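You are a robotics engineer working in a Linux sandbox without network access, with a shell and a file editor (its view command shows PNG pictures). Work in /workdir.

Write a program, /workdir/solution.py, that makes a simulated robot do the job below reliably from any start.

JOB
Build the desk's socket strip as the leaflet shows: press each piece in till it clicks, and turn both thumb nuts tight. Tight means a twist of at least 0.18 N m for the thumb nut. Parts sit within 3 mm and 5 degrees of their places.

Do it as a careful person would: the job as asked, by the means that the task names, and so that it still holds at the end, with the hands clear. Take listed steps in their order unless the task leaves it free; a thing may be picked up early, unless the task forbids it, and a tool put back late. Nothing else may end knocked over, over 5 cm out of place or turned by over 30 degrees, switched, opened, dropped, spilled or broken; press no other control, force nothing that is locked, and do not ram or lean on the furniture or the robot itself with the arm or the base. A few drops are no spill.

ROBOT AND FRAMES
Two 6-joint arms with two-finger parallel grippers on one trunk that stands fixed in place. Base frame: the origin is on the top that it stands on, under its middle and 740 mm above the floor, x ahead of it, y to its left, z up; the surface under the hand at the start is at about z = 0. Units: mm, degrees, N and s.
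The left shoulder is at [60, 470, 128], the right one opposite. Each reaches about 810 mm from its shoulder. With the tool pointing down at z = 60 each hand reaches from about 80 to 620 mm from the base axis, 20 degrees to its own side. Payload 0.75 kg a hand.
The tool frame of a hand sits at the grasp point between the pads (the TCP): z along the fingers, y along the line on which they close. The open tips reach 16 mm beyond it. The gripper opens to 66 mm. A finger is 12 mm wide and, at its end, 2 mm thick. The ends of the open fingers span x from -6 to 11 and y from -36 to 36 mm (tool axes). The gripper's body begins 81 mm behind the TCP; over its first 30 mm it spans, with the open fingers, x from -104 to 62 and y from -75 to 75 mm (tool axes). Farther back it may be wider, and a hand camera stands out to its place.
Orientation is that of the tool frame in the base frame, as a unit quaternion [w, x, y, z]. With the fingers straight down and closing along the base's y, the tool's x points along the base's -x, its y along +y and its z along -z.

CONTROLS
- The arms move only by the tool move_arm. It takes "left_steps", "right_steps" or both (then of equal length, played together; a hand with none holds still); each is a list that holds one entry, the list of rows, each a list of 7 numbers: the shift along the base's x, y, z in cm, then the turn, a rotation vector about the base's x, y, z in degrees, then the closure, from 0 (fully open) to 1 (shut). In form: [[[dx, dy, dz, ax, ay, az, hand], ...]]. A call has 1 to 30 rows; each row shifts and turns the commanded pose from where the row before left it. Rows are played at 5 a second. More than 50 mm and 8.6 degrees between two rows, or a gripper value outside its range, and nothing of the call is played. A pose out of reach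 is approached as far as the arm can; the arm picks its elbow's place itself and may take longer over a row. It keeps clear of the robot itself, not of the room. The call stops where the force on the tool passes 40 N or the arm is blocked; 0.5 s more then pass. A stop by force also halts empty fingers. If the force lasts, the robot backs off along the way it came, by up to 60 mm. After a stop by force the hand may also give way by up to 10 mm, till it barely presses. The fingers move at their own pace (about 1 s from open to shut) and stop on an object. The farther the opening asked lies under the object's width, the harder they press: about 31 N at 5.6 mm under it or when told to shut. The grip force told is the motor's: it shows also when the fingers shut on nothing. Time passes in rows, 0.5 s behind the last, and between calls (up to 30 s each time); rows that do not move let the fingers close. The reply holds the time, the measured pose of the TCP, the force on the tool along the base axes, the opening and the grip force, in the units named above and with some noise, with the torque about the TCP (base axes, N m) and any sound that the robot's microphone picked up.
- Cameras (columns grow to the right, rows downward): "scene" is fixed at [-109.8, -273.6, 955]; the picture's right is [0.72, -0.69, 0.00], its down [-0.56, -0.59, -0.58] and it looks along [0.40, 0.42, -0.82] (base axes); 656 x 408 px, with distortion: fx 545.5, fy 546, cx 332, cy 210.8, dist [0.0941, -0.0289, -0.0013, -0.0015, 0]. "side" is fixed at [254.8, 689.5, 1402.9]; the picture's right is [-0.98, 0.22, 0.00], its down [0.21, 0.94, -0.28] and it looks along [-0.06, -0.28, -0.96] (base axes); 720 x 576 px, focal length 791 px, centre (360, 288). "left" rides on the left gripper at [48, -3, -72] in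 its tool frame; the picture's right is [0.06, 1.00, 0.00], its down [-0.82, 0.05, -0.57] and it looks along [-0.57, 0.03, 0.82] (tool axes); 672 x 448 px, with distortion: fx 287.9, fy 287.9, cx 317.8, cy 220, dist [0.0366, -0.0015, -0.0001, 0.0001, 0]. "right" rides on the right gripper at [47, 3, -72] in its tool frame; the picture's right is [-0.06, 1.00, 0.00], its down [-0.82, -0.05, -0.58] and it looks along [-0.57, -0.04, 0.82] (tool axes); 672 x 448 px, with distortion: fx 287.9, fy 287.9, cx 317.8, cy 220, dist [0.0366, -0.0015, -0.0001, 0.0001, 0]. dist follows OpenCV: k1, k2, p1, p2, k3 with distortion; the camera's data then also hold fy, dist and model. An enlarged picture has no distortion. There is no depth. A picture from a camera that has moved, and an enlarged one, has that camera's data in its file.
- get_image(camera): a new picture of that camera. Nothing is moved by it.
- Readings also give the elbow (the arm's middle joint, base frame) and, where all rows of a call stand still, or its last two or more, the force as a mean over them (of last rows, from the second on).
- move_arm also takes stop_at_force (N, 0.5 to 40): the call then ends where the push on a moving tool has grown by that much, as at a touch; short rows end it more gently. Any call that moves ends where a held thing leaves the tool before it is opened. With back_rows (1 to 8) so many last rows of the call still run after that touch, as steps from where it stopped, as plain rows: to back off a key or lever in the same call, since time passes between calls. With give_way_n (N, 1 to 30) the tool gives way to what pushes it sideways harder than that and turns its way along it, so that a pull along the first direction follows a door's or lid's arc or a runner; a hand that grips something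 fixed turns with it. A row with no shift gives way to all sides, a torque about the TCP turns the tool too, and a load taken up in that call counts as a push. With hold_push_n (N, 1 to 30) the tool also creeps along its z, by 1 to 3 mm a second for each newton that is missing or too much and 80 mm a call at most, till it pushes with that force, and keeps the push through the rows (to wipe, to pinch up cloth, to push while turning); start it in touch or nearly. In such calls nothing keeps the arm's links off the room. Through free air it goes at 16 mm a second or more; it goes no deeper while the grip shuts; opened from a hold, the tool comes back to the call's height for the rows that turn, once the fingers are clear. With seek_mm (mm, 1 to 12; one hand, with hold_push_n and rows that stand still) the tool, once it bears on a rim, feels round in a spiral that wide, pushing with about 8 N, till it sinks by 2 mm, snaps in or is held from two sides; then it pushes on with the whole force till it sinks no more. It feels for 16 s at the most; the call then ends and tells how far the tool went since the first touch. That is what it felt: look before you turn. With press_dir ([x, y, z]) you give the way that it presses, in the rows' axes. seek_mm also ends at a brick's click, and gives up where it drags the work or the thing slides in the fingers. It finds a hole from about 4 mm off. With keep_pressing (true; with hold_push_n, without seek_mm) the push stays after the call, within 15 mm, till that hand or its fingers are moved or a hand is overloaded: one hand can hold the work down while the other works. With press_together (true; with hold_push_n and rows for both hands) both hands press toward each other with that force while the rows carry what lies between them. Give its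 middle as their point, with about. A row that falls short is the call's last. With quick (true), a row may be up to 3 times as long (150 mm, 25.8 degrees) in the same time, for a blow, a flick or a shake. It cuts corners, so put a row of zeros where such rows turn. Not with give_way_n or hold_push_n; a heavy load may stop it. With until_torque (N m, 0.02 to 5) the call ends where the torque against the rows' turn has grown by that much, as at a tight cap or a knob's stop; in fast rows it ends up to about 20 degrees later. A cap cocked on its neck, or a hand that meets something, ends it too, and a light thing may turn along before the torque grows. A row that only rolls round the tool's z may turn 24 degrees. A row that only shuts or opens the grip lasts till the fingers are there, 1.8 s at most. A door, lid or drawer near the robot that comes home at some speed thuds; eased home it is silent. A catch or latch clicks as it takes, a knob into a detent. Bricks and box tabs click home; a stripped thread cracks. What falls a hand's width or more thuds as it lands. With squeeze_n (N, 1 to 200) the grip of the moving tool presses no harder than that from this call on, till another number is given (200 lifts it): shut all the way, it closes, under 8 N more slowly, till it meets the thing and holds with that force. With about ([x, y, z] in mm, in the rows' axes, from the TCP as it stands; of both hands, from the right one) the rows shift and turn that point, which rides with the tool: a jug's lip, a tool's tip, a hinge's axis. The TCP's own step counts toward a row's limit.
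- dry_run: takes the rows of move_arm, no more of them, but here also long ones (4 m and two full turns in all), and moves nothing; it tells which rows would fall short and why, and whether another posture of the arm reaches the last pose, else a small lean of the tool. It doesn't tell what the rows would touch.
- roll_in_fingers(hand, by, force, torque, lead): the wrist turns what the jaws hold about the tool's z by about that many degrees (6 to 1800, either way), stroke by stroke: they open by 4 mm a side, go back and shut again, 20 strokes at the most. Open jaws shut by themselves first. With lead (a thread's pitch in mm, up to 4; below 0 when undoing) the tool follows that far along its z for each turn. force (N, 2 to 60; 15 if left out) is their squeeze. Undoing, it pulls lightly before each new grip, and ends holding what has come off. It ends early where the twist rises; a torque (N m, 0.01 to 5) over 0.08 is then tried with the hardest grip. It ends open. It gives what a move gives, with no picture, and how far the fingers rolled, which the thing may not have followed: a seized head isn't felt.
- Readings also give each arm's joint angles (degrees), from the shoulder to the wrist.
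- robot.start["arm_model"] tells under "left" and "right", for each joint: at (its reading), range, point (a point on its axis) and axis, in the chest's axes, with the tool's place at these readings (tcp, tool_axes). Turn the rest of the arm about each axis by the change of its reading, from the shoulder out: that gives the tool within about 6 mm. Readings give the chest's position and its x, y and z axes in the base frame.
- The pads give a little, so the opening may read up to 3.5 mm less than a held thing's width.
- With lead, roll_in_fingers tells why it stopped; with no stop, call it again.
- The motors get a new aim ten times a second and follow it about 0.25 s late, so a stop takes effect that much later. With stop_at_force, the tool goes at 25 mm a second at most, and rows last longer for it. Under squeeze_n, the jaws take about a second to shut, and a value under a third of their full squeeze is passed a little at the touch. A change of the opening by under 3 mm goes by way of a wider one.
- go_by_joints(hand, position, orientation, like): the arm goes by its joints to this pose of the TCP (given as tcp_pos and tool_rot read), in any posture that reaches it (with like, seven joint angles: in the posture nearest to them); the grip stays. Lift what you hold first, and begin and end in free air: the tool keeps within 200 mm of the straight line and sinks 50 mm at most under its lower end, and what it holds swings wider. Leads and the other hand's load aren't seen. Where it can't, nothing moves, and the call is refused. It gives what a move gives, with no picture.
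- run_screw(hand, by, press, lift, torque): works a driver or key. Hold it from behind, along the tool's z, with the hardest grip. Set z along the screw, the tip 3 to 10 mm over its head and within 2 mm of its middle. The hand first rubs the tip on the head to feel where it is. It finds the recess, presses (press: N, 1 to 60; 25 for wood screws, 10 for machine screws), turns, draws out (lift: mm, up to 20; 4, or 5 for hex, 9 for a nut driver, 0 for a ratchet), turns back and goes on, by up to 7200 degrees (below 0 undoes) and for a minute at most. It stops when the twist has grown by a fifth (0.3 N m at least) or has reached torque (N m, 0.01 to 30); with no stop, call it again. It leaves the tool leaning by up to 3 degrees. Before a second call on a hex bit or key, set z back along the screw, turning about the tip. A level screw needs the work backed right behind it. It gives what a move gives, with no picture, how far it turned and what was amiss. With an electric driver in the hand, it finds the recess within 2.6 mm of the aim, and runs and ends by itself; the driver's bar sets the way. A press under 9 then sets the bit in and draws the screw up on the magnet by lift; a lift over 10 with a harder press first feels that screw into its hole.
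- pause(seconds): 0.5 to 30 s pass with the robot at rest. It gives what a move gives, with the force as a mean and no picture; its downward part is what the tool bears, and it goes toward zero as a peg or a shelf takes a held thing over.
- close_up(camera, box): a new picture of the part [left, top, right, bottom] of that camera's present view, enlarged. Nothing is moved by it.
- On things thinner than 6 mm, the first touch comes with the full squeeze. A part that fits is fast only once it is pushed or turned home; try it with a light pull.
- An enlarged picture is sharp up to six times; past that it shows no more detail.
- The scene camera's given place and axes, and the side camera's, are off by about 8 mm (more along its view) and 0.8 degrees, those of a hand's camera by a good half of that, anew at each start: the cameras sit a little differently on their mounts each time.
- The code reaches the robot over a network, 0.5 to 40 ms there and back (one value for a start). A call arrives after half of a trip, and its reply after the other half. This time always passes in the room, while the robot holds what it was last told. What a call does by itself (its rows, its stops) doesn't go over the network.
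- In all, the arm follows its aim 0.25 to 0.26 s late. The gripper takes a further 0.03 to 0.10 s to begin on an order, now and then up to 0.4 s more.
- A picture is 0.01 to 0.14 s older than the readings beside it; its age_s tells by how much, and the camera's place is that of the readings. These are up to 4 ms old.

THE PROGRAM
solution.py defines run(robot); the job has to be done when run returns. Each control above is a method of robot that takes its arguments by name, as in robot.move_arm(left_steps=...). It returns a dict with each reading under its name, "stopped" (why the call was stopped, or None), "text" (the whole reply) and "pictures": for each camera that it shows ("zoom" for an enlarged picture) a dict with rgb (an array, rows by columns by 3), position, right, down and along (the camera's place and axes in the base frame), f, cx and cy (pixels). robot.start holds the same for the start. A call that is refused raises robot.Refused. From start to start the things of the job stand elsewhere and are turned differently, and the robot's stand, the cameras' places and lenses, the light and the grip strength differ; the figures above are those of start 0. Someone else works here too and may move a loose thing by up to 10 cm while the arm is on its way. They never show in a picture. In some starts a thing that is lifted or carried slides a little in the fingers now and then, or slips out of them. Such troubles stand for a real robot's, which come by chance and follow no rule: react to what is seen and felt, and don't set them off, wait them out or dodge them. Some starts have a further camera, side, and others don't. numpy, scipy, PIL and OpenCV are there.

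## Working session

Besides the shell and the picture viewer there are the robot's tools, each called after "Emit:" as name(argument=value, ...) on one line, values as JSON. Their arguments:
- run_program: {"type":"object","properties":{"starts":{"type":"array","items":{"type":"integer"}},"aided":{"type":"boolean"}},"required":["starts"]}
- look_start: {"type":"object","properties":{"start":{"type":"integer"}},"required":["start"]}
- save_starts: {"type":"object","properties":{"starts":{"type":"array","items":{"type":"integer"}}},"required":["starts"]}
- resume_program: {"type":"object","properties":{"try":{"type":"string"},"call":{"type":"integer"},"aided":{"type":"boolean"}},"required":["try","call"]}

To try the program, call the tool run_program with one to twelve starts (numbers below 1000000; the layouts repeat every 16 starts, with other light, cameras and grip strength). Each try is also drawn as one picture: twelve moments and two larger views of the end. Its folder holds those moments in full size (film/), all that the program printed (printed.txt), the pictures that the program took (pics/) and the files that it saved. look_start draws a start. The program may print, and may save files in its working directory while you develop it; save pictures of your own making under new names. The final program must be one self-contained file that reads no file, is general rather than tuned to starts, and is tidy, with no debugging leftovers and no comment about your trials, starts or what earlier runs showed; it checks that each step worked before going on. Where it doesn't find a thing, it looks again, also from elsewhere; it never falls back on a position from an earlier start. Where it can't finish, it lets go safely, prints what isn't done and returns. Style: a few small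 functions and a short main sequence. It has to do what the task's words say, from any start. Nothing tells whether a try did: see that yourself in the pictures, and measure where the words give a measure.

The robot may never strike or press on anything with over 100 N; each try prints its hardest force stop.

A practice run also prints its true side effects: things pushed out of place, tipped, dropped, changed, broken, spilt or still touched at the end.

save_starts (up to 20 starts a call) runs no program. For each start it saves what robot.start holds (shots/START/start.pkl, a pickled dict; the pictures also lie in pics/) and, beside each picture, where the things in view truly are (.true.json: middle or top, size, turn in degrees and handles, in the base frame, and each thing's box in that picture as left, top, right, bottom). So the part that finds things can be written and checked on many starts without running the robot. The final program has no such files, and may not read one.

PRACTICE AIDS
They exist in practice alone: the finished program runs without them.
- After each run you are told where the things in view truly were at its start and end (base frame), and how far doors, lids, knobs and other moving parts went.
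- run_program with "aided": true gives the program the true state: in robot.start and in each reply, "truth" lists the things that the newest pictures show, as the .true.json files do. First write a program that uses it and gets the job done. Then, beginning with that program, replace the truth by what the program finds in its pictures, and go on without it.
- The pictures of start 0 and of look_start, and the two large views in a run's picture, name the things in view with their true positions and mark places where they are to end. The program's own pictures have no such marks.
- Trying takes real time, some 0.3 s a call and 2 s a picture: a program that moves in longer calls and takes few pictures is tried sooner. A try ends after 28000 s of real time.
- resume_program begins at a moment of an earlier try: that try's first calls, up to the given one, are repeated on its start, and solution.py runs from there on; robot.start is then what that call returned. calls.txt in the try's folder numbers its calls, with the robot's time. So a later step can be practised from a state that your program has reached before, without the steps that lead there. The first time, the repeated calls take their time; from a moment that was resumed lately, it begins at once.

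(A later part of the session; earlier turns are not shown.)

```bash
cd /workdir && cat src/a_geo.py src/b_parts.py src/c_vis.py
```

```text
"""Builds the desk's socket strip with two arms and their hand cameras.

Lengths are in mm and angles in degrees. A pose is a 4x4 matrix; a step between two poses is
six numbers, a shift and a rotation vector, both along the axes that the poses are given in.
"""
from functools import lru_cache

import cv2
import numpy as np
from numpy.linalg import inv, norm
from scipy.spatial import ConvexHull
from scipy.spatial.transform import Rotation

UP = np.array([0.0, 0.0, 1.0])


# ---------------------------------------------------------------- geometry

def pose(rotation=np.eye(3), place=(0, 0, 0)):
    result = np.zeros(np.broadcast_shapes(np.shape(rotation)[:-2], np.shape(place)[:-1]) + (4, 4))
    result[..., :3, :3], result[..., :3, 3], result[..., 3, 3] = rotation, place, 1
    return result


def shift(x=0, y=0, z=0):
    return pose(place=(x, y, z))


def turn(axis, angle):
    """The rotation about "x", "y" or "z"; an array of angles gives an array of poses."""
    i, j = {"x": (1, 2), "y": (2, 0), "z": (0, 1)}[axis]
    result = np.zeros(np.shape(angle) + (4, 4)) + np.eye(4)
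    result[..., i, i] = result[..., j, j] = np.cos(np.radians(angle))
    result[..., j, i] = np.sin(np.radians(angle))
    result[..., i, j] = -result[..., j, i]
    return result


def nudge(start, step):
    rotation = cv2.Rodrigues(np.radians(np.array(step[3:], float)))[0]
    return pose(rotation @ start[:3, :3], start[:3, 3] + step[:3])


def step_to(goal, start):
    rotation = Rotation.from_matrix(goal[:3, :3] @ start[:3, :3].T)
    return np.r_[goal[:3, 3] - start[:3, 3], rotation.as_rotvec(degrees=True)]


def apply(frame, points):
    return np.asarray(points, float) @ np.swapaxes(frame[..., :3, :3], -1, -2) + frame[..., None, :3, 3]


def unit(vector):
    return vector / (norm(vector, axis=-1, keepdims=True) + 1e-12)


def tilt(frame):
    """How far the frame's z leans from the vertical."""
    return np.degrees(np.arccos(np.clip(frame[..., 2, 2], -1, 1)))


def spread(*deviations):
    return np.diag(np.square(deviations, dtype=float))


def rect(length, width, x=0, y=0):
    return np.array([[-1, -1], [1, -1], [1, 1], [-1, 1]]) * [length / 2, width / 2] + [x, y]


def ring(diameter, x=0, y=0, corners=12):
    angles = np.arange(corners) * 2 * np.pi / corners
    radius = diameter / (1 + np.cos(np.pi / corners))
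    return np.c_[np.cos(angles), np.sin(angles)] * radius + [x, y]


def level(outline, z):
    return np.c_[outline, np.full(len(outline), z)]


def between(start, end, spacing):
    count = max(1, round(norm(np.subtract(end, start)) / spacing))
    return start + np.outer((np.arange(count) + 0.5) / count, np.subtract(end, start))


class Shape:
    """Convex solids, with sample points on their edges and their coloured skin.

    A row of `edges` is a point, the edge's direction, the normals of the faces that meet there,
    and a radius: a rounded edge (radius over 0) shows only where it is part of the outline.
    """

    def __init__(self, spacing=3.0, repeats=0):
        self.spacing, self.repeats = spacing, repeats  # a pattern may repeat along x
        self.pieces, self.planes = [], np.zeros((0, 6, 4))
        self.edges, self.skin = np.zeros((0, 13)), np.zeros((0, 4))

    def line(self, start, end, faces=(UP, UP), radius=0):
        points = between(start, end, self.spacing)
        rest = np.r_[unit(np.subtract(end, start)), faces[0], faces[1], radius]
        self.edges = np.r_[self.edges, np.c_[points, np.tile(rest, (len(points), 1))]]
        return self

    def mark(self, outline, z, facing=UP):
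        corners = level(outline, z)
        for start, end in zip(corners, np.roll(corners, -1, 0)):
            self.line(start, end, (facing, facing))
        return self

    def solid(self, corners, margin=0):
        planes = np.unique(ConvexHull(corners).equations.round(4), axis=0) - [0, 0, 0, margin]
        return self._join(planes[None], [corners])

    def block(self, outline, low, high, margin=0):
        return self.solid(np.r_[level(outline, low), level(outline, high)], margin)

    def paint(self, points, colour):
        self.skin = np.r_[self.skin, np.c_[points, np.full(len(points), list(COLOURS).index(colour))]]
        return self

    def rim(self, outline, low, high, colour=None, radius=0):
        """The edges and side skin of a prism, grown by `radius` all round."""
        lows, highs = level(outline, low), level(outline, high)
        normals = unit(np.cross(np.roll(lows, -1, 0) - lows, UP))
        for i, normal in enumerate(normals):
            j = (i + 1) % len(outline)
            self.line(highs[i], highs[j], (normal, UP), radius).line(lows[i], lows[j], (normal, -UP), radius)
            self.line(lows[j], highs[j], (normal, normals[j]), radius or 0.01 * (len(outline) > 4))
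            for point in between(lows[i], lows[j], 3 * self.spacing) if colour else ():
                self.paint(between(point, point + UP * (high - low), 3 * self.spacing) + normal * radius, colour)
        return self

    def prism(self, outline, low, high, colour=None, radius=0):
        self.block(outline, low, high, 0.7 * radius).rim(outline, low, high, colour, radius)
        for share in (0.45, 0.8) if colour else ():
            inner = outline.mean(0) + share * (outline - outline.mean(0))
            for start, end in zip(inner, np.roll(inner, -1, 0)):
                points = between(start, end, 3 * self.spacing)
                self.paint(np.r_[level(points, high + radius), level(points, low - radius)], colour)
        return self

    def add(self, other, at=np.eye(4)):
        directions = (other.edges[:, 3:12].reshape(-1, 3) @ at[:3, :3].T).reshape(-1, 9)
        self.edges = np.r_[self.edges, np.c_[apply(at, other.edges[:, :3]), directions, other.edges[:, 12]]]
        self.skin = np.r_[self.skin, np.c_[apply(at, other.skin[:, :3]), other.skin[:, 3]]]
        return self._join(other.planes @ inv(at), [apply(at, piece) for piece in other.pieces])

    def _join(self, planes, pieces):
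        faces = max(planes.shape[1], self.planes.shape[1])
        padded = [np.pad(p, ((0, 0), (0, faces - p.shape[1]), (0, 0)), "edge") for p in (self.planes, planes)]
        self.planes, self.pieces = np.concatenate(padded), self.pieces + pieces
        self.corners = np.concatenate(self.pieces)
        self.radius = norm(self.corners, axis=1).max()
        return self

    def heights(self, points):
        """How far the points lie outside each face, as an array of faces by solids by points."""
        planes = np.swapaxes(self.planes, 0, 1).astype(np.float32)
        return planes[..., :3] @ points.astype(np.float32).T + planes[..., 3:]

    def distance(self, points):
        return self.heights(points).max(0).min(0)

    def hides(self, points, eye):
        near, far = self.heights(points) + 0.2, self.heights(eye[None]) + 0.2
        crossing = near / np.where(near == far, 1e-6, near - far)
        enter, leave = np.where(near > far, crossing, 0).max(0), np.where(near > far, 1, crossing).min(0)
        return (np.maximum(enter, 0) < np.minimum(leave, 1)).any(0)


# ---------------------------------------------------------------- what things look like

# Ranges of brightness, red against green and yellow against blue, as logs relative to the table.
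COLOURS = {
    "black": ((-1.9, -0.55), (-0.10, 0.04), (-0.24, 0.03)),
    "slate": ((-1.7, -0.45), (-0.12, 0.00), (-0.28, -0.04)),
    "grey": ((-1.0, -0.05), (-0.10, -0.01), (-0.22, -0.05)),
    "white": ((-0.45, 0.6), (-0.07, -0.01), (-0.16, -0.05)),
    "red": ((-1.4, -0.2), (0.45, 1.30), (0.20, 0.62)),
    "green": ((-1.4, -0.2), (-1.00, -0.25), (-0.05, 0.25)),
    "blue": ((-1.5, -0.2), (-0.90, -0.13), (-1.40, -0.40)),
    "yellow": ((-1.3, 0.1), (0.05, 0.26), (0.48, 1.90)),
    "orange": ((-1.1, 0.0), (0.34, 1.00), (0.42, 1.40)),
    "brass": ((-1.3, 0.6), (0.03, 0.30), (0.35, 1.60)),
    "wood": ((-0.8, 0.2), (0.14, 0.40), (0.25, 0.65)),
}
PITCH, STUD = 49, 168
TWIST = 0.33  # N m that a nut is turned to, as read with the friction of the wrist in it
PAD = np.array([4.0, 0.0, 11.0])  # the middle of the pads in the tool frame


def module(colour, *marks):
    shape = Shape(2.5).prism(rect(45, 45), -17, 17, colour)
    for outline in marks:
        shape.mark(outline, 17)
    return shape


def charger(colour, height):
    top = height / 2
    shape = Shape(2).prism(rect(32, 19), 21.5 - top, top - 2.5, colour, 2.5).mark(rect(12, 5), top)
    for x in (-9.5, 9.5):
        shape.prism(rect(0.4, 0.4, x), 2 - top, 19 - top, radius=1.8)
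    return shape


def trough_shape():
    shape = Shape(4, PITCH).prism(rect(369, 57.4), -10, 10, "slate").block(rect(340, 36), -14, -10)
    for pocket in range(6):
        shape.mark(rect(47, 47, (pocket - 2.5) * PITCH), 10)
    for x in (-STUD, STUD):
        shape.prism(rect(0.4, 0.4, x), 10, 36, radius=2.3)
    return shape


def frame_shape():
    shape = Shape(4).rim(rect(369, 57.2), -8, 8.2, "white")
    for side in (-1, 1):
        shape.block(rect(39, 57.2, side * 165), -8, 8).block(rect(291, 5.6, 0, side * 25.8), -8, 8)
        shape.mark(rect(291, 46), 8.2 * side, UP * side).mark(ring(7.4, side * STUD), 8.2)
        shape.paint(level(ring(26, side * 165), 8), "white")
        shape.paint(between([-146, side * 26, 8], [146, side * 26, 8], 12), "white")
    return shape


def block_shape():
    return Shape(4).prism(rect(210, 40), -12, 12, "wood")


@lru_cache(None)
def fingers(gap):
    """The two fingers in the tool frame."""
    shape = Shape(2)
    for side in (-1, 1):
        def section(back):
            width = [-0.7 - 0.44 * back, 9.3 + 0.2 * back]
            depth = [gap / 2 + 0.14 * back, gap / 2 + 1.5 + 0.44 * back]
            return np.array([[x, side * y, 16 - back] for x in width for y in depth])

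        tip, root = section(0), section(55)
        shape.solid(np.r_[tip, root, root - 25 * UP]).block(rect(52, 70, -10, side * (gap / 2 + 55)), -70, -36)
        facing = [np.array([1, 0, -1])] * 2
        shape.line(tip[0], tip[2], facing).line(tip[2], tip[3], facing)
        shape.line(tip[0], root[0], facing).line(tip[3], section(35)[3], facing)
    return shape


@lru_cache(None)
def hand_balls(gap):
    """Balls (x, y, z, radius) in the tool frame that cover the gripper: the body's first, then the fingers'."""
    balls = [(0, y, -100, 26) for y in range(-54, 55, 18)] + [(0, 0, z, 34) for z in (-135, -165, -200)]
    balls += [(52, 0, -84, 17), (40, 0, -108, 20), (-50, 0, -120, 26), (-86, -8, -118, 30), (-86, 8, -118, 30)]
    balls += [(x, side * y, z, 16) for x in (-10, 10) for side in (-1, 1) for y, z in ((64, -92), (gap / 2 + 28, -70))]
    for back in (0, 3, 7, 12, 18, 25, 34, 44, 55, 68):
        wide = min(back, 55)
        for x in np.linspace(-0.7 - 0.44 * wide, 9.3 + 0.2 * wide, 4 + back // 16):
            for y in (gap / 2 + 0.14 * wide, gap / 2 + 1.5 + 0.44 * wide):
                balls += [(x, y, 16 - back, 0.04 * back), (x, -y, 16 - back, 0.04 * back)]
    return np.array(balls)


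def furniture_shape(leaflet):
    """Room to keep out of, from the middle of the wooden block: the spray kit, the leaflets, the wall."""
    shape = Shape().block(rect(248, 56, -10, -210), -12, -2).block(rect(256, 42, -25, -208), -12, 56)
    shape.block(rect(290, 440, -35, -482), -12, 130)
    for right, left in ((leaflet - 220, leaflet + 220), (-745, -305)):
        shape.solid(np.array([[x, y, z] for y in (right, left) for x, z in ((153, -12), (328, 258), (345, -12))]))
    return shape.block(rect(100, 2000, 490), -12, 900)


def unknown_room():
    """Where anything may stand, as long as the table has not been looked at."""
    shape = Shape().block(rect(800, 1400, 350), 0, 150)
    return shape.solid(np.array([[x, y, z] for y in (-900, 700) for x, z in ((450, 0), (640, 290), (900, 290), (900, 0))]))


def robot_shape():
    shape = Shape().block(ring(104), 0, 32).block(ring(68), 0, 90)
    shape.solid(np.r_[level(ring(46), 85), level(ring(46, -150), 585)], 6)
    for y in (-470, 470):
        shape.block(ring(226, 60, y), 0, 24).block(ring(130, 60, y), 0, 175)
    return shape


class Thing:
    """Something on the table. Its frame lies in its middle, with x along the trough once it is fitted."""

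    def __init__(self, name, shape, colour, turns=2):
        self.name, self.shape, self.colour, self.long = name, shape, colour, shape.radius > 100
        self.turns = turns  # how many turns about z leave it as it is
        self.rests = [np.eye(4)]  # how it can lie on the table, the usual way first
        self.pose, self.missing, self.tumbled = None, True, False
        self.lights, self.merit = [], 0  # of the fits since it was found
        self.refuted = []  # places where a close look did not show it

    def refute(self, tumbled=False):
        """Notes that it is not where, or not as, it was thought to be."""
        self.missing, self.tumbled = True, self.tumbled or tumbled
        self.refuted.append(self.pose[:3, 3])

    def lying(self, rest, x=0, y=0):
        return shift(x, y, -apply(rest, self.shape.corners)[:, 2].min()) @ rest

    def any_way(self):
        """Turns that cover the ways in which it may have landed. A long thing keeps its heading, roughly."""
        if self.long:
            return np.array([pose(self.pose[:3, :3]) @ turn("z", yaw) @ turn("y", pitch) @ turn("x", roll)
                             for yaw in np.arange(-20, 21, 2.5) for pitch in (0, -4, 4, -8, 8) for roll in (0, -20, 20)])
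        return np.array([turn("z", bearing) @ turn("y", lean) @ turn("z", spin) for lean in range(0, 181, 18)
                         for bearing in np.linspace(0, 360, int(20 * np.sin(np.radians(lean))) + 1, endpoint=False)
                         for spin in range(0, 360 // self.turns, 18 if self.turns <= 4 else 30)])

    def lookalikes(self):
        """The turns after which it looks much the same, beginning with none."""
        turns = [np.eye(4)] + [turn("z", 90)] * (self.turns == 2 and not self.long)
        return turns + [turn("x", 180) @ each for each in turns if self.tumbled and not self.long]


class Part(Thing):
    """A piece to be fitted at one of `seats` in the trough's frame, which it meets `entry` mm higher up.

    It is gripped across one of `widths` (along its y, along its x) at one of the heights `holds`,
    the best first, and the tool may lean by `lean` degrees when it is set in. A piece that clicks
    is pushed home with the fingertips `span` mm apart.
    """

    def __init__(self, name, shape, colour, seats, entry, widths, holds, span=0, turns=2, lean=25):
        super().__init__(name, shape, colour, turns)
        self.seats, self.entry, self.lean, self.span, self.clicks = seats, entry, lean, span, span > 0
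        self.seat, self.fitted, self.turned, self.tries = None, False, 0, 0
        self.rests += [] if self.long else [turn("x", 90), turn("x", 180)] + [turn("y", 90)] * (turns == 2)
        self.twins = turn("z", np.arange(turns) * 360 / turns)
        grips = [(shift(z=hold) @ turn("z", angle), widths[angle // 90 % len(widths)], rank)
                 for rank, hold in enumerate(holds) for angle in range(0, 360, 90 if turns <= 4 else 30)]
        height = np.ptp(shape.corners[:, 2])
        grips += [(shift(z=shape.corners[:, 2].max() - height / 2) @ turn("x", angle), height, 2) for angle in (90, -90)]
        grips = [(at @ turn("y", slant) @ pose(place=-PAD), width, rank) for at, width, rank in grips
                 for slant in range(0, 360, 10) if width < (60 if rank < 2 else 40)]
        self.grasps, self.widths, self.ranks = (np.array(column, float) for column in zip(*grips))


def job_parts():
    """The pieces in the leaflet's order."""
    def pocket(number, z, x=0):
        return shift((number - 2.5) * PITCH + x, 0, z)

    holes = ring(7.7, -9.5), ring(7.7, 9.5)
    modules = [("black switch", module("black").prism(rect(16, 28), 17, 21, "orange")),
               ("grey fuse", module("grey", ring(13))),
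               ("white socket", module("white", *holes)),
               ("red socket", module("red", *holes)),
               ("green charging", module("green", rect(15, 7, 0, -9.25), rect(15, 7, 0, 9.25))),
               ("blue network", module("blue", rect(17, 19, -11), rect(17, 19, 11)))]
    parts = [Part(name + " module", shape, name.split()[0], [pocket(number, 11)], 16, [45], (8, 2), 35, 4 if "fuse" in name else 2)
             for number, (name, shape) in enumerate(modules)]
    parts.append(Part("face frame", frame_shape(), "white", [shift(z=18)], 28, [58, 370], (1,)))
    nut = Shape(2).prism(ring(24.8, corners=20), -4, 8, "black").prism(ring(13.5), -8, -4).mark(ring(6.1), 8)
    nut.mark(ring(6.1), -8, -UP).paint(level(ring(10), -8), "brass")
    studs = [shift(x, 0, 34) for x in (-STUD, STUD)]
    parts += [Part("thumb nut", nut, "black", studs, 10, [26], (0,), 0, 12, 5) for _ in studs]
    insert = Shape(1.5).prism(rect(15, 17), -15, 15, "yellow").mark(rect(9.3, 12.4), 15)
    ports = [pocket(5, 27, x) for x in (-11, 11)]
    parts += [Part("yellow network insert", insert, "yellow", ports, 16, [17, 15], (11, 0), 12) for _ in ports]
    carrier = Shape(1.5).prism(ring(15), 0, 14, "orange").prism(ring(10), -15, 0).mark(ring(2, corners=6), 14)
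    parts.append(Part("orange fuse carrier", carrier, "orange", [pocket(1, 28)], 15, [16], (10, 4), 6, 12))
    for number, colour, height in ((2, "white", 56), (3, "black", 66)):
        parts.append(Part(colour + " charger", charger(colour, height), colour, [pocket(number, 9 + height / 2)],
                          19, [24, 37], (height / 2 - 11, 9), 12, lean=60))
        parts[-1].rests = [turn("x", 90), turn("y", 90), turn("x", 180)]
    return parts


# ---------------------------------------------------------------- fitting shapes to a picture

class View:
    """An undistorted picture, the camera's pose, and the (shape, pose) pairs that may hide things."""

    def __init__(self, picture, camera, blockers=()):
        self.camera, self.blockers = camera, blockers
        self.focal, self.centre = picture["f"], np.array([picture["cx"], picture["cy"]]) - 0.5
        self.size = np.array(picture["rgb"].shape[1::-1])
        logs = np.log(cv2.GaussianBlur(picture["rgb"].astype(np.float32), (0, 0), 0.7) + 8)
        self.tone = cv2.transform(logs, np.float32([[1 / 3, 1 / 3, 1 / 3], [1, -1, 0], [0.5, 0.5, -1]]))

    def project(self, points):
        local = (points - self.camera[:3, 3]) @ self.camera[:3, :3]
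        return local[..., :2] / np.maximum(local[..., 2:], 1) * self.focal + self.centre

    def pixel(self, points):
        """How many mm a pixel spans at these points."""
        return np.maximum((points - self.camera[:3, 3]) @ self.camera[:3, 2], 1) / self.focal

    def onto(self, points, z):
        """Where the rays through these points meet the level z, as x and y."""
        eye = self.camera[:3, 3]
        return eye[:2] + (points - eye)[:, :2] * (eye[2] - z) / np.maximum(eye[2] - points[:, 2:], 10)

    def read(self, pixels):
        pixels = np.atleast_2d(pixels[..., 0]).astype(np.float32), np.atleast_2d(pixels[..., 1]).astype(np.float32)
        return cv2.remap(self.tone, *pixels, cv2.INTER_LINEAR, borderMode=cv2.BORDER_REPLICATE)

    def sees(self, points):
        pixels, eye = self.project(points), self.camera[:3, 3]
        seen = ((pixels > 4) & (pixels < self.size - 5)).all(1)
        for shape, at in self.blockers:
            rays, middle = unit(points - eye), at[:3, 3] - eye
            near = seen & (middle @ middle - (rays @ middle) ** 2 < shape.radius ** 2)
            if near.any():
                seen[near] = ~shape.hides(apply(inv(at), points[near]), apply(inv(at), eye)[0])
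        return seen

    def motion(self, points, about):
        """How the points' pixels move with each number of a step of the thing at `about`."""
        slopes = (self.project(points) - self.centre) / self.focal
        axes = self.camera[:3, :3].T
        shifts = (axes[:2] - slopes[..., None] * axes[2]) / self.pixel(points)[:, None, None]
        return np.concatenate([shifts, np.radians(np.cross((points - about[:3, 3])[:, None], shifts))], 2)


def likeness(tone, colour):
    """From 0 to 1, how well tones relative to the table's suit a colour."""
    low, high = np.float32(COLOURS[colour]).T
    softness = np.float32([0.15, 0.012, 0.02]) + np.float32([0, 0.1, 0.1]) * np.minimum(abs(low), abs(high))
    outside = np.maximum(np.maximum(low - tone, tone - high), 0) / softness
    return np.exp(-0.5 * np.einsum("...i,...i", outside, outside))


def edges_seen(view, shape, at):
    """The visible edge points of a shape and their directions, both in its own frame, and their share."""
    eye = apply(inv(at), view.camera[:3, 3])[0]
    edges = shape.edges
    first, second = (((eye - edges[:, :3]) * edges[:, k:k + 3]).sum(1) > 0 for k in (6, 9))
    edges = edges[np.where(edges[:, 12] > 0, first != second, first | second)]
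    outward = unit(np.cross(edges[:, 3:6], eye - edges[:, :3]))
    outward *= np.sign((outward * (edges[:, 6:9] + edges[:, 9:12])).sum(1))[:, None]
    points = edges[:, :3] + outward * edges[:, 12:]
    seen = view.sees(apply(at, points))
    share = seen.mean()
    seen[seen] = ~shape.hides(points[seen], eye)
    return points[seen], edges[seen, 3:6], share


def skin_seen(view, shape, at, squarely=False):
    """The pixels and colours of the visible skin, if so asked without what is seen at a glancing angle."""
    eye, points = apply(inv(at), view.camera[:3, 3])[0], shape.skin[:, :3]
    seen = view.sees(apply(at, points))
    if squarely:
        seen &= shape.distance(points) - shape.distance(points + unit(points - eye)) > 0.2
    seen[seen] = ~shape.hides(points[seen], eye)
    return view.project(apply(at, points[seen])), shape.skin[seen, 3].astype(int)


def edge_normals(view, points, directions, at):
    pixels = view.project(apply(at, points))
    along = unit(view.project(apply(at, points + 0.1 * directions)) - pixels)
    return pixels, np.c_[-along[:, 1], along[:, 0]]


def edge_maps(tone):
    """For eight directions across an edge, how much each pixel stands out as lying on such an edge."""
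    dx, dy = cv2.Sobel(tone, -1, 1, 0, scale=1 / 8), cv2.Sobel(tone, -1, 0, 1, scale=1 / 8)
    xx, xy, yy = (np.einsum("ijk,ijk->ij", a, b) for a, b in ((dx, dx), (dx, dy), (dy, dy)))
    total = xx + yy + 1e-9
    strength = total / (total + 0.035 ** 2)
    maps = []
    for angle in np.arange(8) * np.pi / 8:
        c, s = np.float32([np.cos(angle), np.sin(angle)])
        edge = strength * ((c * c * xx + 2 * c * s * xy + s * s * yy) / total) ** 4
        maps.append(cv2.GaussianBlur(edge, (0, 0), 0.8) - 0.7 * cv2.GaussianBlur(edge, (0, 0), 3.5))
    return maps


def sweep(view, shape, guesses, doubt, cell):
    """Slides each guess across the picture. Gives (merit, guess, best place for it), best first."""
    drawn = [(at, *edges_seen(view, shape, at)[:2]) for at in guesses]
    drawn = [(at, points, *edge_normals(view, points, ways, at)) for at, points, ways in drawn if len(points) > 9]
    if not drawn:
        return []
    middle = apply(drawn[0][0], drawn[0][1].mean(0))
    scale = min(1.0, view.pixel(middle)[0] / cell)
    motion = view.motion(middle, drawn[0][0])[0]
    reach = int(np.clip(2.5 * scale * np.linalg.eigvalsh(motion @ doubt @ motion.T)[-1] ** 0.5, 3, 45))
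    tone = cv2.resize(view.tone, None, fx=scale, fy=scale, interpolation=cv2.INTER_AREA)
    tone = cv2.copyMakeBorder(tone, *[reach + 8] * 4, cv2.BORDER_REPLICATE)
    covered = np.concatenate([item[2] for item in drawn]) * scale
    corner, end = covered.min(0).astype(int), covered.max(0).astype(int) + 2 * reach + 17
    tone = tone[corner[1]:end[1], corner[0]:end[0]]
    used = np.unique(shape.skin[:, 3]).astype(int)
    maps = np.array(edge_maps(tone) + [likeness(tone, list(COLOURS)[index]) for index in used])
    windows = np.lib.stride_tricks.sliding_window_view(maps, (2 * reach + 1,) * 2, (1, 2))

    def total(pixels, layers, most):
        every = len(pixels) // most + 1
        spots = np.rint((pixels[::every] + 0.5) * scale + 7.5 - corner).astype(int)
        spots = spots.clip(0, np.array(windows.shape[2:0:-1]) - 1)
        return windows[layers[::every], spots[:, 1], spots[:, 0]].sum(0) / max(len(spots), 1)

    results = []
    for at, points, pixels, normals in drawn:
        merit = total(pixels, np.rint(np.arctan2(normals[:, 1], normals[:, 0]) * 8 / np.pi).astype(int) % 8, 250)
        spots, colours = skin_seen(view, shape, at)
        merit = merit * (len(points) / len(drawn[0][1])) ** 0.5 + 0.2 * total(spots, 8 + used.searchsorted(colours), 40)
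        anchor, moved = points.mean(0), at
        aim = view.project(apply(at, anchor))[0] + (np.array(cv2.minMaxLoc(merit)[3]) - reach) / scale
        for _ in range(2):
            motion = view.motion(apply(moved, anchor), moved)[0]
            miss = aim - view.project(apply(moved, anchor))[0]
            moved = nudge(moved, doubt @ motion.T @ np.linalg.solve(motion @ doubt @ motion.T, miss))
        results.append((merit.max(), at, moved))
    return sorted(results, key=lambda result: -result[0])


def crossings(view, pixels, normals, reach):
    """Sharp steps of tone across each edge point: how far off they lie, and how clear they are."""
    across = pixels[:, None] + np.arange(-reach - 5, reach + 6)[:, None] * normals[:, None]
    along = normals[:, None, ::-1] * [1.5, -1.5]
    profile = view.read(across) + view.read(across + along) + view.read(across - along)
    slope = norm(profile[:, 2:] - profile[:, :-2], axis=2) / 6
    before, peak, after = slope[:, 3:-5], slope[:, 4:-4], slope[:, 5:-3]
    sharp = np.maximum(peak - 0.8 * np.minimum(slope[:, :-8], slope[:, 8:]), 0)
    offsets = np.arange(-reach, reach + 1) + 0.5 * (before - after) / np.minimum(before - 2 * peak + after, -1e-9)
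    return offsets, np.where((peak >= before) & (peak > after), sharp / (sharp + 0.015), 0) ** 2


class Fit:
    """A shape drawn onto the edges of a picture, starting at `start`, for a prior (guess, doubt)."""

    def __init__(self, view, shape, guess, doubt, start, cell):
        self.guess, self.doubt, self.pose = guess, doubt, start
        self.score, self.colour, self.shaded, self.merit = 0, 0, 0, -np.inf
        for coarseness in (1, 0.7, 0.45, 0.3, 0.15, 0, 0):
            if coarseness in (1, 0.3):
                points, directions, self.share = edges_seen(view, shape, self.pose)
            if len(points) < 10:
                return
            pixels, normals = edge_normals(view, points, directions, self.pose)
            pixel = view.pixel(apply(self.pose, points))
            width = np.maximum(0.8, np.maximum(0.2, 1.3 * coarseness * np.maximum(cell, pixel)) / pixel)
            offsets, clear = crossings(view, pixels, normals, min(30, int(2.5 * width.max()) + 1))
            motion = np.einsum("ni,nij->nj", normals, view.motion(apply(self.pose, points), self.pose))
            step, strain = np.zeros(6), inv(doubt) @ step_to(self.pose, guess)
            for _ in range(3):
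                votes = clear * np.exp(-0.5 * ((offsets - (motion @ step)[:, None]) / width[:, None]) ** 2)
                pull = motion / ((votes.sum(1) + 0.1) * width ** 2 * (1 + len(points) / 100))[:, None]
                self.weight = pull.T @ (motion * votes.sum(1)[:, None])
                step = np.linalg.solve(self.weight + inv(doubt), pull.T @ (votes * offsets).sum(1) - strain)
            self.pose = nudge(self.pose, step)
        spots, colours = skin_seen(view, shape, self.pose, squarely=True)
        tones = view.read(spots)[0] if len(spots) else np.zeros((1, 3))
        suits = np.concatenate([likeness(tones[colours == k], list(COLOURS)[k]) for k in set(colours)] or [[1]])
        self.colour, self.shaded, self.light = suits.mean(), (suits ** 0.2).mean(), np.percentile(tones[:, 0], 80)
        self.score = np.minimum(1.4 * votes.max(1), 1).mean()
        step = step_to(self.pose, guess)
        surprise = np.log1p(step @ inv(doubt) @ step / 10) * (3 if shape.repeats else 1)
        self.merit = (self.score + 0.4 * self.colour - 0.65) * len(points) ** 0.5 - surprise


def locate(view, shape, guesses, doubt, tries=3):
    """The best fit of a shape near any of the guesses, or None if the view shows none of them."""
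    cell = min(3.0, shape.radius / 22)
    starts = []
    for _, guess, moved in sweep(view, shape, guesses, doubt, cell):
        if len(starts) < tries and all(abs(apply(moved, shape.corners) - apply(other, shape.corners)).max() > 3 * cell
                                       for _, other in starts):
            starts.append((guess, moved))
    fits = [Fit(view, shape, guess, doubt, moved, cell) for guess, moved in starts]
    best = max(fits, key=lambda fit: fit.merit, default=None)
    if best and shape.repeats and doubt[0, 0] + doubt[1, 1] > 100:
        fits += [Fit(view, shape, best.guess, doubt, best.pose @ shift(x), cell) for x in (-shape.repeats, shape.repeats)]
    return max(fits, key=lambda fit: fit.merit, default=None)
```

```bash
cd /workdir && cat src/d_arm.py src/e_scene.py
```

```text
# ---------------------------------------------------------------- the arms

class Trouble(Exception):
    """A step did not go as planned."""


class Arm:
    """One arm. `joints` are as the motors tell them; tool poses are the true ones, as far as known."""

    LIMITS = np.array([[-150, -80, 16, -165, 16, -168], [150, 76, 138, 165, 120, 168]])
    # What the readings may be off by: per joint, per joint and load, and from posture to posture.
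    DOUBT = spread(1.5, 1.5, 1.5, 3, 3, 2, 0.01, 1, 2, 2, 2, 0.01, 1.2, 1.2, 1.2, 0.5, 0.5, 0.3)

    def __init__(self, robot, side):
        self.robot, self.side = robot, side
        model = robot.start["arm_model"][side]
        points = np.array([model["point"][1], model["point"][3], model["point"][5], model["tcp"]])
        self.shoulder = points[0] + robot.start["chest position"]
        self.links = norm(np.diff(points, axis=0), axis=1)
        self.errors, self.play = np.zeros(18), np.zeros(6)
        self.closure, self.held, self.grasp, self.width, self.pickup, self.misses = 0.0, None, None, 0, None, 0
        self.mount, self.table_tone, self.clicks = np.eye(4), None, 0
        self.take(robot.start)
        self.last_look = self.joints
        self.lens = View(robot.start["pictures"][side], self.camera_in_tool(robot.start["pictures"][side]))
        self.mounted = self.find_mount()

    def chain(self, joints):
        """The frames of the six joints; the last one is the tool's."""
        frames = [pose(place=self.shoulder)]
        lengths = 0, 0, self.links[0], self.links[1], 0, self.links[2]
        for axis, length, angle in zip("zyyzyz", lengths, np.moveaxis(joints, -1, 0)):
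            frames.append(frames[-1] @ shift(z=length) @ turn(axis, angle))
        return frames[1:]

    def solve(self, tool):
        """The joint angles for a tool pose, or for an array of them."""
        upper, fore, hand = self.links
        x, y, z = np.moveaxis(tool[..., :3, 3] - hand * tool[..., :3, 2] - self.shoulder, -1, 0)
        elbow = np.arccos(np.clip((x * x + y * y + z * z - upper ** 2 - fore ** 2) / (2 * upper * fore), -1, 1))
        lean = np.arctan2(np.hypot(x, y), z) - np.arctan2(fore * np.sin(elbow), upper + fore * np.cos(elbow))
        base = np.arctan2(y, x)
        rest = turn("y", -np.degrees(lean + elbow)) @ turn("z", -np.degrees(base)) @ tool
        wrist = (np.arctan2(rest[..., 1, 2], rest[..., 0, 2]), np.radians(tilt(rest)),
                 np.arctan2(rest[..., 2, 1], -rest[..., 2, 0]))
        return np.degrees(np.stack([base, lean, elbow, *wrist], -1))

    def effects(self, joints):
        """How each of the errors moves the tool in this posture."""
        frames = np.array(self.chain(joints))
        axes, origins = frames[range(6), :3, [2, 1, 1, 2, 1, 2]], frames[:, :3, 3]
        moves = np.c_[np.radians(np.cross(axes, origins[5] - origins)), axes].T
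        loads = np.cross(axes, apply(frames[5], [0, 0, -120]) - origins)[:, 2] / 300
        return np.c_[moves, moves * loads, np.eye(6)]

    def tool_at(self, joints):
        return nudge(self.chain(joints)[5], self.effects(joints) @ self.errors)

    def joints_for(self, tool):
        joints = self.solve(tool)
        for _ in range(3):
            joints = self.solve(nudge(tool, -self.effects(joints) @ self.errors))
        return joints

    @property
    def tool(self):
        return self.tool_at(self.joints)

    def take(self, reply):
        """Takes in the readings of a reply."""
        w, x, y, z = reply[self.side + "_tool_rot"]
        self.reading = pose(Rotation.from_quat([x, y, z, w]).as_matrix(), reply[self.side + "_tcp_pos"])
        self.joints, self.gap = self.solve(self.reading), reply[self.side + "_finger_gap"]
        self.twist = -self.reading[:3, 2] @ reply[self.side + "_wrist_torque"]
        heard = str(reply.get("heard"))
        self.clicks += ("snap" in heard or "click" in heard) - ("pop" in heard)
        if reply.get("stopped"):
            self.play = np.zeros(6)
        return reply

    def camera_in_tool(self, picture):
        axes = Rotation.from_matrix(np.c_[picture["right"], picture["down"], picture["along"]]).as_matrix()
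        return self.mount @ inv(self.reading) @ pose(axes, picture["position"])

    def photograph(self, points=None):
        """A picture enlarged on these points of the tool frame, and the camera's pose in that frame."""
        corner, size = np.zeros(2), self.lens.size
        if points is not None:
            pixels = self.lens.project(points).clip(0, size)
            size = size * np.clip((np.ptp(pixels, axis=0) / size).max(), 0.2, 1)
            corner = ((pixels.min(0) + pixels.max(0) - size) / 2).clip(0, self.lens.size - size)
        reply = self.robot.close_up(camera=self.side, box=[int(n) for n in (*corner, *(corner + size))])
        return reply["pictures"]["zoom"], self.camera_in_tool(reply["pictures"]["zoom"])

    def find_mount(self):
        """Works out from the open fingers in the picture where the camera really sits."""
        view = View(*self.photograph())
        guesses = [pose(place=view.camera[:3, 2] * depth) for depth in range(-15, 16, 3)]
        fit = locate(view, fingers(66), guesses, spread(6, 6, 6, 0.2, 0.2, 0.2))
        if fit and fit.score > 0.8:
            self.mount, self.lens.camera = inv(fit.pose), inv(fit.pose) @ self.lens.camera
        return bool(fit and fit.score > 0.8)

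    def send(self, steps, **options):
        rows = [[*(step[:3] / 10).tolist(), *step[3:].tolist(), self.closure] for step in steps]
        return self.take(self.robot.move_arm(**{self.side + "_steps": [rows]}, **options))

    def aim(self, joints):
        """The pose to ask for, so that the joints come to rest at these angles despite their friction."""
        out = 0.0028 * norm(self.chain(joints)[4][:2, 3] - self.shoulder[:2])
        return self.chain(joints + self.play * [0.12, 0.75 * out, 0.2, 0.2, 0.15, 0.1] - [0, out, 0, 0, 0, 0])[5]

    def follow(self, path, **options):
        """Moves through a list of postures, one a row. Raises Trouble if the arm is stopped."""
        steps, last, aim = [], self.joints, self.aim(self.joints)
        for joints in path:
            self.play = np.clip(self.play + (joints - last) / 0.02, -1, 1)
            last, before, aim = joints, aim, self.aim(joints)
            step = step_to(aim, before)
            pieces = int(max(norm(step[:3]) / 49, norm(step[3:]) / 8.5)) + 1
            steps += [step / pieces] * pieces
        steps.append(np.zeros(6))
        for first in range(0, len(steps), 30):
            reply = self.send(steps[first:first + 30], **options)
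            if reply["stopped"]:
                raise Trouble(f"the {self.side} arm was stopped: {reply['stopped']}")
        if "out of reach" in reply["text"] and norm(step_to(self.chain(last)[5], self.reading)) > 6:
            raise Trouble(f"the {self.side} arm fell short")

    def glide(self, *goals, pace=12, **options):
        """Moves the tool in straight lines, `pace` mm a row."""
        path, start = [], self.tool
        for goal in goals:
            step = step_to(goal, start)
            count = int(max(norm(step[:3]) / pace, norm(step[3:]) / 5)) + 1
            path += [self.joints_for(nudge(start, step * (k + 1) / count)) for k in range(count)]
            start = goal
        if (abs(np.diff([self.joints] + path, axis=0)) > 40).any():
            raise Trouble(f"the {self.side} wrist cannot follow")
        self.follow(path, **options)

    def inch(self, goal, within=0.7):
        """Closes in on a pose from above, in steps that the joints' friction lets through without overshoot.

        Tells whether the pads, or the corners of what is held, have got there.
        """
        marks = apply(inv(self.grasp), self.held.shape.corners) if self.held else rect(0, self.gap) @ np.eye(2, 3) + PAD
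        drop = max(self.tool[2, 3] - goal[2, 3], 0) + 8
        for _ in range(12):
            miss, step = apply(goal, marks) - apply(self.tool, marks), step_to(goal, self.tool)
            if norm(miss[:, :2], axis=1).max() < within and step[2] > -1.2:
                return True
            step[2] = np.clip(step[2], -min(drop, 4), 0)
            drop += step[2]
            if self.send([step / max(1, norm(step[:2]) / 8, norm(step[3:]) / 4)])["stopped"]:
                raise Trouble(f"the {self.side} arm was stopped")
        return norm(step[:3]) < 2

    def roll(self, angle, pace, **options):
        """Turns the last joint alone, `pace` degrees a row. Gives the reason if that ends early."""
        count = int(abs(angle) / pace) + 1
        step = np.r_[0, 0, 0, self.aim(self.joints)[:3, 2] * angle / count]
        return self.send([step] * count + [np.zeros(6)], **options)["stopped"]

    def grip(self, gap, wait=True):
        self.closure = float(np.clip(1 - gap / 66, 0, 1))
        if wait:
            self.send([np.zeros(6)] * 2)

    def press(self, force, **options):
        """Presses straight down, and then takes the load off again."""
        self.send([np.zeros(6)] * 15, hold_push_n=force, press_dir=[0, 0, -1], **options)
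        self.send([np.zeros(6)] * 10, hold_push_n=1, press_dir=[0, 0, -1])

    def ease(self, tools):
        """How awkward tool poses are for this arm; infinite where it cannot take them."""
        joints = self.solve(tools) - self.errors[:6]
        margin = np.minimum(joints - self.LIMITS[0], self.LIMITS[1] - joints)
        body = hand_balls(66)[:15]
        lowest = (tools[..., 2, :3] @ body[:, :3].T + tools[..., 2, 3:] - body[:, 3]).min(-1)
        cost = 3 * np.exp(-abs(margin) / 10).sum(-1) + ((180 - tilt(tools)) / 25) ** 2 + 6 * np.exp(-abs(lowest) / 8)
        return np.where((margin.min(-1) > 0) & (lowest > 4), cost, np.inf)


# ---------------------------------------------------------------- where everything is

FLAT = spread(10, 10, 0.2, 0.1, 0.1, 4)  # the doubt about a thing newly seen on the table
LOOSE = spread(6, 6, 8, 5, 5, 5)  # and about one that may lie askew
STIRRED = spread(4, 4, 0, 0, 0, 3)  # how far a thing may have gone since it was last seen
TABLE = np.stack(np.meshgrid(np.arange(0, 720, 3.0), np.arange(-360, 660, 3.0)), -1)


def convincing(fit, expected=True):
    """Whether a fit shows its thing. Where the thing is expected, shade and glare may spoil its colour."""
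    if fit is None:
        return False
    colour = fit.shaded if expected else fit.colour
    return fit.score > 0.45 and colour > (0.3 if expected and fit.score > 0.7 else 0.45) and fit.score + 0.4 * colour > 0.8


@lru_cache(None)
def stencil(thing, angle):
    """Weights over the table's cells: for the thing's footprint, and against a band around it."""
    half = int(thing.shape.radius / 3) + 7
    inside = np.zeros((2 * half + 1,) * 2, np.uint8)
    for corners in thing.shape.pieces:
        outline = apply(turn("z", angle) @ thing.rests[0], corners)[:, :2] / 3 + half
        cv2.fillConvexPoly(inside, cv2.convexHull(np.int32(outline.round())), 1)
    around = abs(cv2.distanceTransform(1 - inside, cv2.DIST_L2, 3) - 3.5) < 2
    return np.float32(inside / inside.sum() - 0.9 * around / around.sum())


def likely_places(view, thing):
    """Where the view has patches of the thing's colour and size: how good each is, its x and y, and its turn."""
    grid = level(TABLE.reshape(-1, 2), min(thing.lying(thing.rests[0])[2, 3] * 1.5, 20))
    pixels = view.project(grid).reshape(TABLE.shape)
    suits = likeness(view.read(pixels), thing.colour) * ((pixels > 0) & (pixels < view.size)).all(2)
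    for shape, at in view.blockers:
        for corners in shape.pieces:
            outline = view.onto(apply(at, corners), grid[0, 2])
            cv2.fillConvexPoly(suits, cv2.convexHull(np.int32((outline - TABLE[0, 0]) / 3)), 0)
    angles = range(0, 180, 5 if thing.long else 180)
    responses = np.array([cv2.filter2D(suits, -1, stencil(thing, angle)) for angle in angles])
    steepness = unit(view.camera[:3, 3] - grid)[:, 2].reshape(suits.shape)
    best = responses.max(0) * np.clip((steepness - 0.5) / 0.4, 0, 1)
    for _ in range(3):
        _, value, _, (column, row) = cv2.minMaxLoc(best)
        if value > 0.12:
            yield value, *TABLE[row, column], angles[responses[:, row, column].argmax()]
        cv2.circle(best, (column, row), min(int(thing.shape.radius / 3) + 2, 15), 0, -1)


class Scene:
    """The things and both arms' errors, kept together in one Kalman filter that the pictures feed."""

    def __init__(self, robot):
        self.arms = [Arm(robot, "left"), Arm(robot, "right")]
        self.active, self.surveys, self.oriented = None, 0, False
        self.trough, self.block = Thing("trough", trough_shape(), "slate"), Thing("block", block_shape(), "wood")
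        self.parts = job_parts()
        self.things = [self.block, self.trough] + self.parts
        self.fixtures = [(robot_shape(), np.eye(4))]
        self.unknown = [(unknown_room(), np.eye(4))]
        self.slots = {arm: slice(18 * k, 18 * k + 18) for k, arm in enumerate(self.arms)}
        self.slots.update({thing: slice(36 + 6 * k, 42 + 6 * k) for k, thing in enumerate(self.things)})
        self.doubt = np.zeros((36 + 6 * len(self.things),) * 2)
        for arm in self.arms:
            self.doubt[self.slots[arm], self.slots[arm]] = Arm.DOUBT

    def obstacles(self, *but):
        return self.fixtures + [(thing.shape, thing.pose) for thing in self.things
                                if thing.pose is not None and thing not in but]

    def spare_room(self, thing, points):
        return np.min([shape.distance(apply(inv(at), points)) for shape, at in self.obstacles(thing)], axis=0)

    def perch(self, thing, x, y):
        """About where the middle of a thing is that fell at this place."""
        column = np.array([x, y, 0]) + np.outer(range(0, 100, 4), UP)
        return column[(np.minimum(self.spare_room(thing, column), column[:, 2]) > min(thing.shape.radius / 2, 18)).argmax()]

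    def neighbours(self, thing):
        return [other for other in self.things if other.pose is not None and other is not thing
                and other.shape.distance(apply(inv(other.pose), thing.pose[:3, 3])) < 70]

    def put(self, thing, at, doubt=FLAT):
        """Starts anew with where a thing is."""
        slot = self.slots[thing]
        self.doubt[slot], self.doubt[:, slot] = 0, 0
        self.doubt[slot, slot], thing.pose, thing.missing = doubt, at, False

    def settle(self, part):
        """Makes a fitted part one with the trough."""
        self.trough.shape.add(part.shape, part.seat)
        part.seats[:] = [other for other in part.seats if norm((other - part.seat)[:2, 3]) > 5]
        part.pose, part.missing, part.fitted = None, False, True

    def snap(self, arm, points=None):
        """A view from the arm's camera, enlarged on the given points."""
        arm.mounted = arm.mounted or arm.gap > 65 and arm.find_mount()
        view = View(*arm.photograph(None if points is None else apply(inv(arm.tool), points)))
        view.arm, view.joints, view.in_tool, view.gap = arm, arm.joints, view.camera, round(arm.gap) - 1
        if arm.table_tone is None:
            self.face(view, None)
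            grid = level(TABLE[::5, ::5].reshape(-1, 2), 0)
            arm.table_tone = np.median(view.read(view.project(grid[view.sees(grid)]))[0], axis=0)
        view.tone -= arm.table_tone
        return view

    def face(self, view, thing):
        """Brings the view's camera up to date, and lists what may hide the thing from it."""
        arm = view.arm
        if arm.last_look is not view.joints:
            kept = np.ones(len(self.doubt))
            slack = np.arange(12, 18) + self.slots[arm].start
            kept[slack] = np.exp(-0.05 - norm(view.joints - arm.last_look) / 40)
            self.doubt *= np.outer(kept, kept)
            self.doubt[slack, slack] += (1 - kept[slack] ** 2) * np.diag(Arm.DOUBT)[12:]
            arm.errors[12:] *= kept[slack]
            arm.last_look = view.joints
        view.tool = arm.tool_at(view.joints)
        view.camera = view.tool @ view.in_tool
        view.blockers = self.obstacles(thing) + [(fingers(view.gap), view.tool)]
        if arm.held not in (None, thing):
            view.blockers.append((arm.held.shape, view.tool @ inv(arm.grasp)))

    def relation(self, view, place, thing=None):
        """How the filter's numbers move a thing at this place, as the view's camera sees it."""
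        carry = np.eye(6)
        carry[:3, 3:] = np.radians(np.cross(np.eye(3), place - view.tool[:3, 3])).T
        relation = np.zeros((6, len(self.doubt)))
        relation[:, self.slots[view.arm]] = -carry @ view.arm.effects(view.joints)
        if thing:
            relation[:, self.slots[thing]] = np.eye(6)
        return relation

    def learn(self, view, thing, fit):
        """Takes in a fit. One that disagrees with the filter means that the thing has moved."""
        slot, relation = self.slots[thing], self.relation(view, thing.pose[:3, 3], thing)
        seen = step_to(fit.pose, thing.pose)
        evidence = (fit.weight + inv(fit.doubt)) @ seen
        for moved in (0.003, 1):
            self.doubt[slot, slot] += moved * STIRRED
            prior = relation @ self.doubt @ relation.T
            posterior = inv(fit.weight + inv(prior))
            if evidence @ (seen - posterior @ evidence) < 12:
                break
        gain = self.doubt @ relation.T @ inv(prior)
        change = gain @ posterior @ evidence
        self.doubt -= gain @ (prior - posterior) @ gain.T
        self.doubt = (self.doubt + self.doubt.T) / 2
        for each in self.arms:
            each.errors += change[self.slots[each]]
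        for each in self.things:
            if each.pose is not None:
                each.pose = nudge(each.pose, change[self.slots[each]])

    def track(self, view, thing):
        """Looks for a thing where it was. Tells whether it is there, or None if the view cannot show it."""
        self.face(view, thing)
        points, _, share = edges_seen(view, thing.shape, thing.pose)
        if (len(points) < 25 if thing.long else share < 0.6) or view.pixel(apply(thing.pose, points)).mean() > 1.8:
            return None
        relation = self.relation(view, thing.pose[:3, 3], thing)
        doubt = relation @ self.doubt @ relation.T + STIRRED
        span = min(2 * doubt[5, 5] ** 0.5, 12) * (thing.turns <= 4 or 20 < tilt(thing.pose) < 160)
        angles = np.linspace(-span, span, 2 * int(span * thing.shape.radius / 300) + 1 + 2 * (span > 0))
        guesses = np.array([nudge(thing.pose, [0, 0, 0, 0, 0, angle]) for angle in sorted(angles, key=abs)])
        fits = [locate(view, thing.shape, guesses @ each, doubt) for each in thing.lookalikes()]
        fit = max(filter(convincing, fits), key=lambda fit: fit.merit + 0.4 * (fit is fits[0]), default=None)
        if not fit:
            thing.missing = thing.missing or bool(share > 0.8)
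            return False
        if fit is not fits[0]:
            self.put(thing, fit.guess, LOOSE if thing.tumbled else FLAT)
        thing.missing = False
        thing.lights, thing.merit = thing.lights + [fit.light], thing.merit + fit.merit
        self.learn(view, thing, fit)
        return True

    def fits_near(self, view, thing, x, y, angle):
        """Fits of the thing, lying on the table near this place."""
        self.face(view, thing)
        relation = self.relation(view, np.array([x, y, 0]))
        doubt = relation @ self.doubt @ relation.T + spread(7, 7, 0.2, 0.1, 0.1, 5)
        for rest in thing.rests if thing.tumbled else thing.rests[:1]:
            angles = np.arange(0, 360 / (1 if 45 < tilt(rest) < 135 else thing.turns), 7.5)
            if thing.long:
                angles = angle + np.arange(-4, 5, 2)
            yield locate(view, thing.shape, shift(x, y) @ turn("z", angles) @ thing.lying(rest), doubt)

    def sightings(self, thing, views):
        """Fits of a thing all over the views: flat on the table, and if it fell, askew or on top of other things.

        Each comes with its view, and with the pose and the doubt to go on from.
        """
        places, tried = [], []
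        for view in views:
            self.face(view, thing)
            places += [(value, view, place) for value, *place in likely_places(view, thing)]
        for _, view, place in sorted(places, key=lambda item: -item[0]):
            if len(tried) < 10 and sum(norm(np.subtract(place[:2], other)) < 30 for other in tried) < 2:
                tried.append(place[:2])
                yield from ((fit, view, fit.guess, FLAT) for fit in self.fits_near(view, thing, *place) if fit)
        if thing.tumbled and thing.pose is not None:
            along = [] if thing.long else apply(self.trough.pose, between([-210, 0, 0], [210, 0, 0], 60))[:, :2]
            for x, y in sorted([thing.pose[:2, 3], *tried[:3], *along], key=lambda xy: norm(xy - thing.pose[:2, 3]))[:7]:
                spot = self.perch(thing, x, y)
                view = min(views, key=lambda view: norm(view.project(spot) - view.centre) + 200 * view.pixel(spot[None])[0])
                self.face(view, thing)
                fit = locate(view, thing.shape, pose(place=spot) @ thing.any_way(), spread(25, 25, 12, 8, 8, 8), 8)
                if fit:
                    fit.merit -= 0.5
                    yield fit, view, fit.pose, LOOSE

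    def confirm(self, thing, at, doubt, views):
        """Puts a thing at a pose. Gives how many more views show it there than not."""
        self.put(thing, at, doubt)
        thing.lights, thing.merit = [], 0
        votes = [self.track(view, thing) for view in views[:None if thing.long else 5]]
        thing.missing = False
        return votes.count(True) - votes.count(False) if self.spare_room(thing, thing.pose[None, :3, 3]) > -2 else -1

    def regain_trough(self, views):
        """Looks for the trough where it was, and failing that for one with about its heading nearby."""
        trough, last = self.trough, self.trough.pose
        if self.confirm(trough, last, FLAT, views) >= 0:
            return True
        for view in views:
            self.face(view, trough)
            fit = locate(view, trough.shape, last @ turn("z", np.arange(-30, 31, 2)), spread(50, 50, 0.2, 0.1, 0.1, 2))
            if convincing(fit) and self.confirm(trough, fit.pose, FLAT, views) > 1:
                return True
        trough.pose, trough.missing = last, True
        return False

    def find(self, thing, views):
        """Looks all over the views for a thing. It counts as found if most of those that show the place agree."""
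        if thing is self.trough and self.oriented:
            return self.regain_trough(views)
        last, found = thing.pose, []
        for fit, *details in self.sightings(thing, views):
            ruled_out = sum(norm(fit.pose[:3, 3] - place) < 20 for place in thing.refuted) > 1
            if convincing(fit, expected=False) and fit.share > 0.65 and not ruled_out:
                found.append((fit, *details))
                if min(fit.score, fit.colour) > 0.8 and fit.share > 0.9 and not thing.tumbled:
                    break
        for fit, view, at, doubt in sorted(found, key=lambda item: -item[0].merit)[:4]:
            views = sorted(views, key=lambda other: (other is not view, -edges_seen(other, thing.shape, at)[2]))
            if self.confirm(thing, at, doubt, views) > (-1 if min(fit.score, fit.colour) > 0.8 and doubt is FLAT else 0):
                return True
        thing.pose, thing.missing = last, True
        return False

    def study(self, thing, views):
        """Works out from close views how a thing lies that may have landed in any way. Tells whether they show it."""
        last, guesses, trials = thing.pose, [], []
        for view in views:
            guesses += [(fit.merit + 1, fit.guess, FLAT) for fit in self.fits_near(view, thing, *last[:2, 3], 0) if fit]
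            fit = locate(view, thing.shape, pose(place=last[:3, 3]) @ thing.any_way(), 2 * LOOSE, 8)
            guesses += [(fit.merit, fit.pose, LOOSE)] if fit else []
        for _, at, doubt in sorted(guesses, key=lambda guess: -guess[0])[:6]:
            if self.confirm(thing, at, doubt, views) > 0:
                points = apply(thing.pose, np.r_[thing.shape.corners, thing.shape.edges[:, :3]])
                unsupported = abs(np.minimum(self.spare_room(thing, points), points[:, 2]).min())
                trials.append((thing.merit + 2 * (doubt is FLAT) - max(unsupported - 3, 0) / 2, thing.pose, doubt))
        thing.pose = last
        return bool(trials) and self.confirm(thing, *max(trials, key=lambda trial: trial[0])[1:], views) > 0
```

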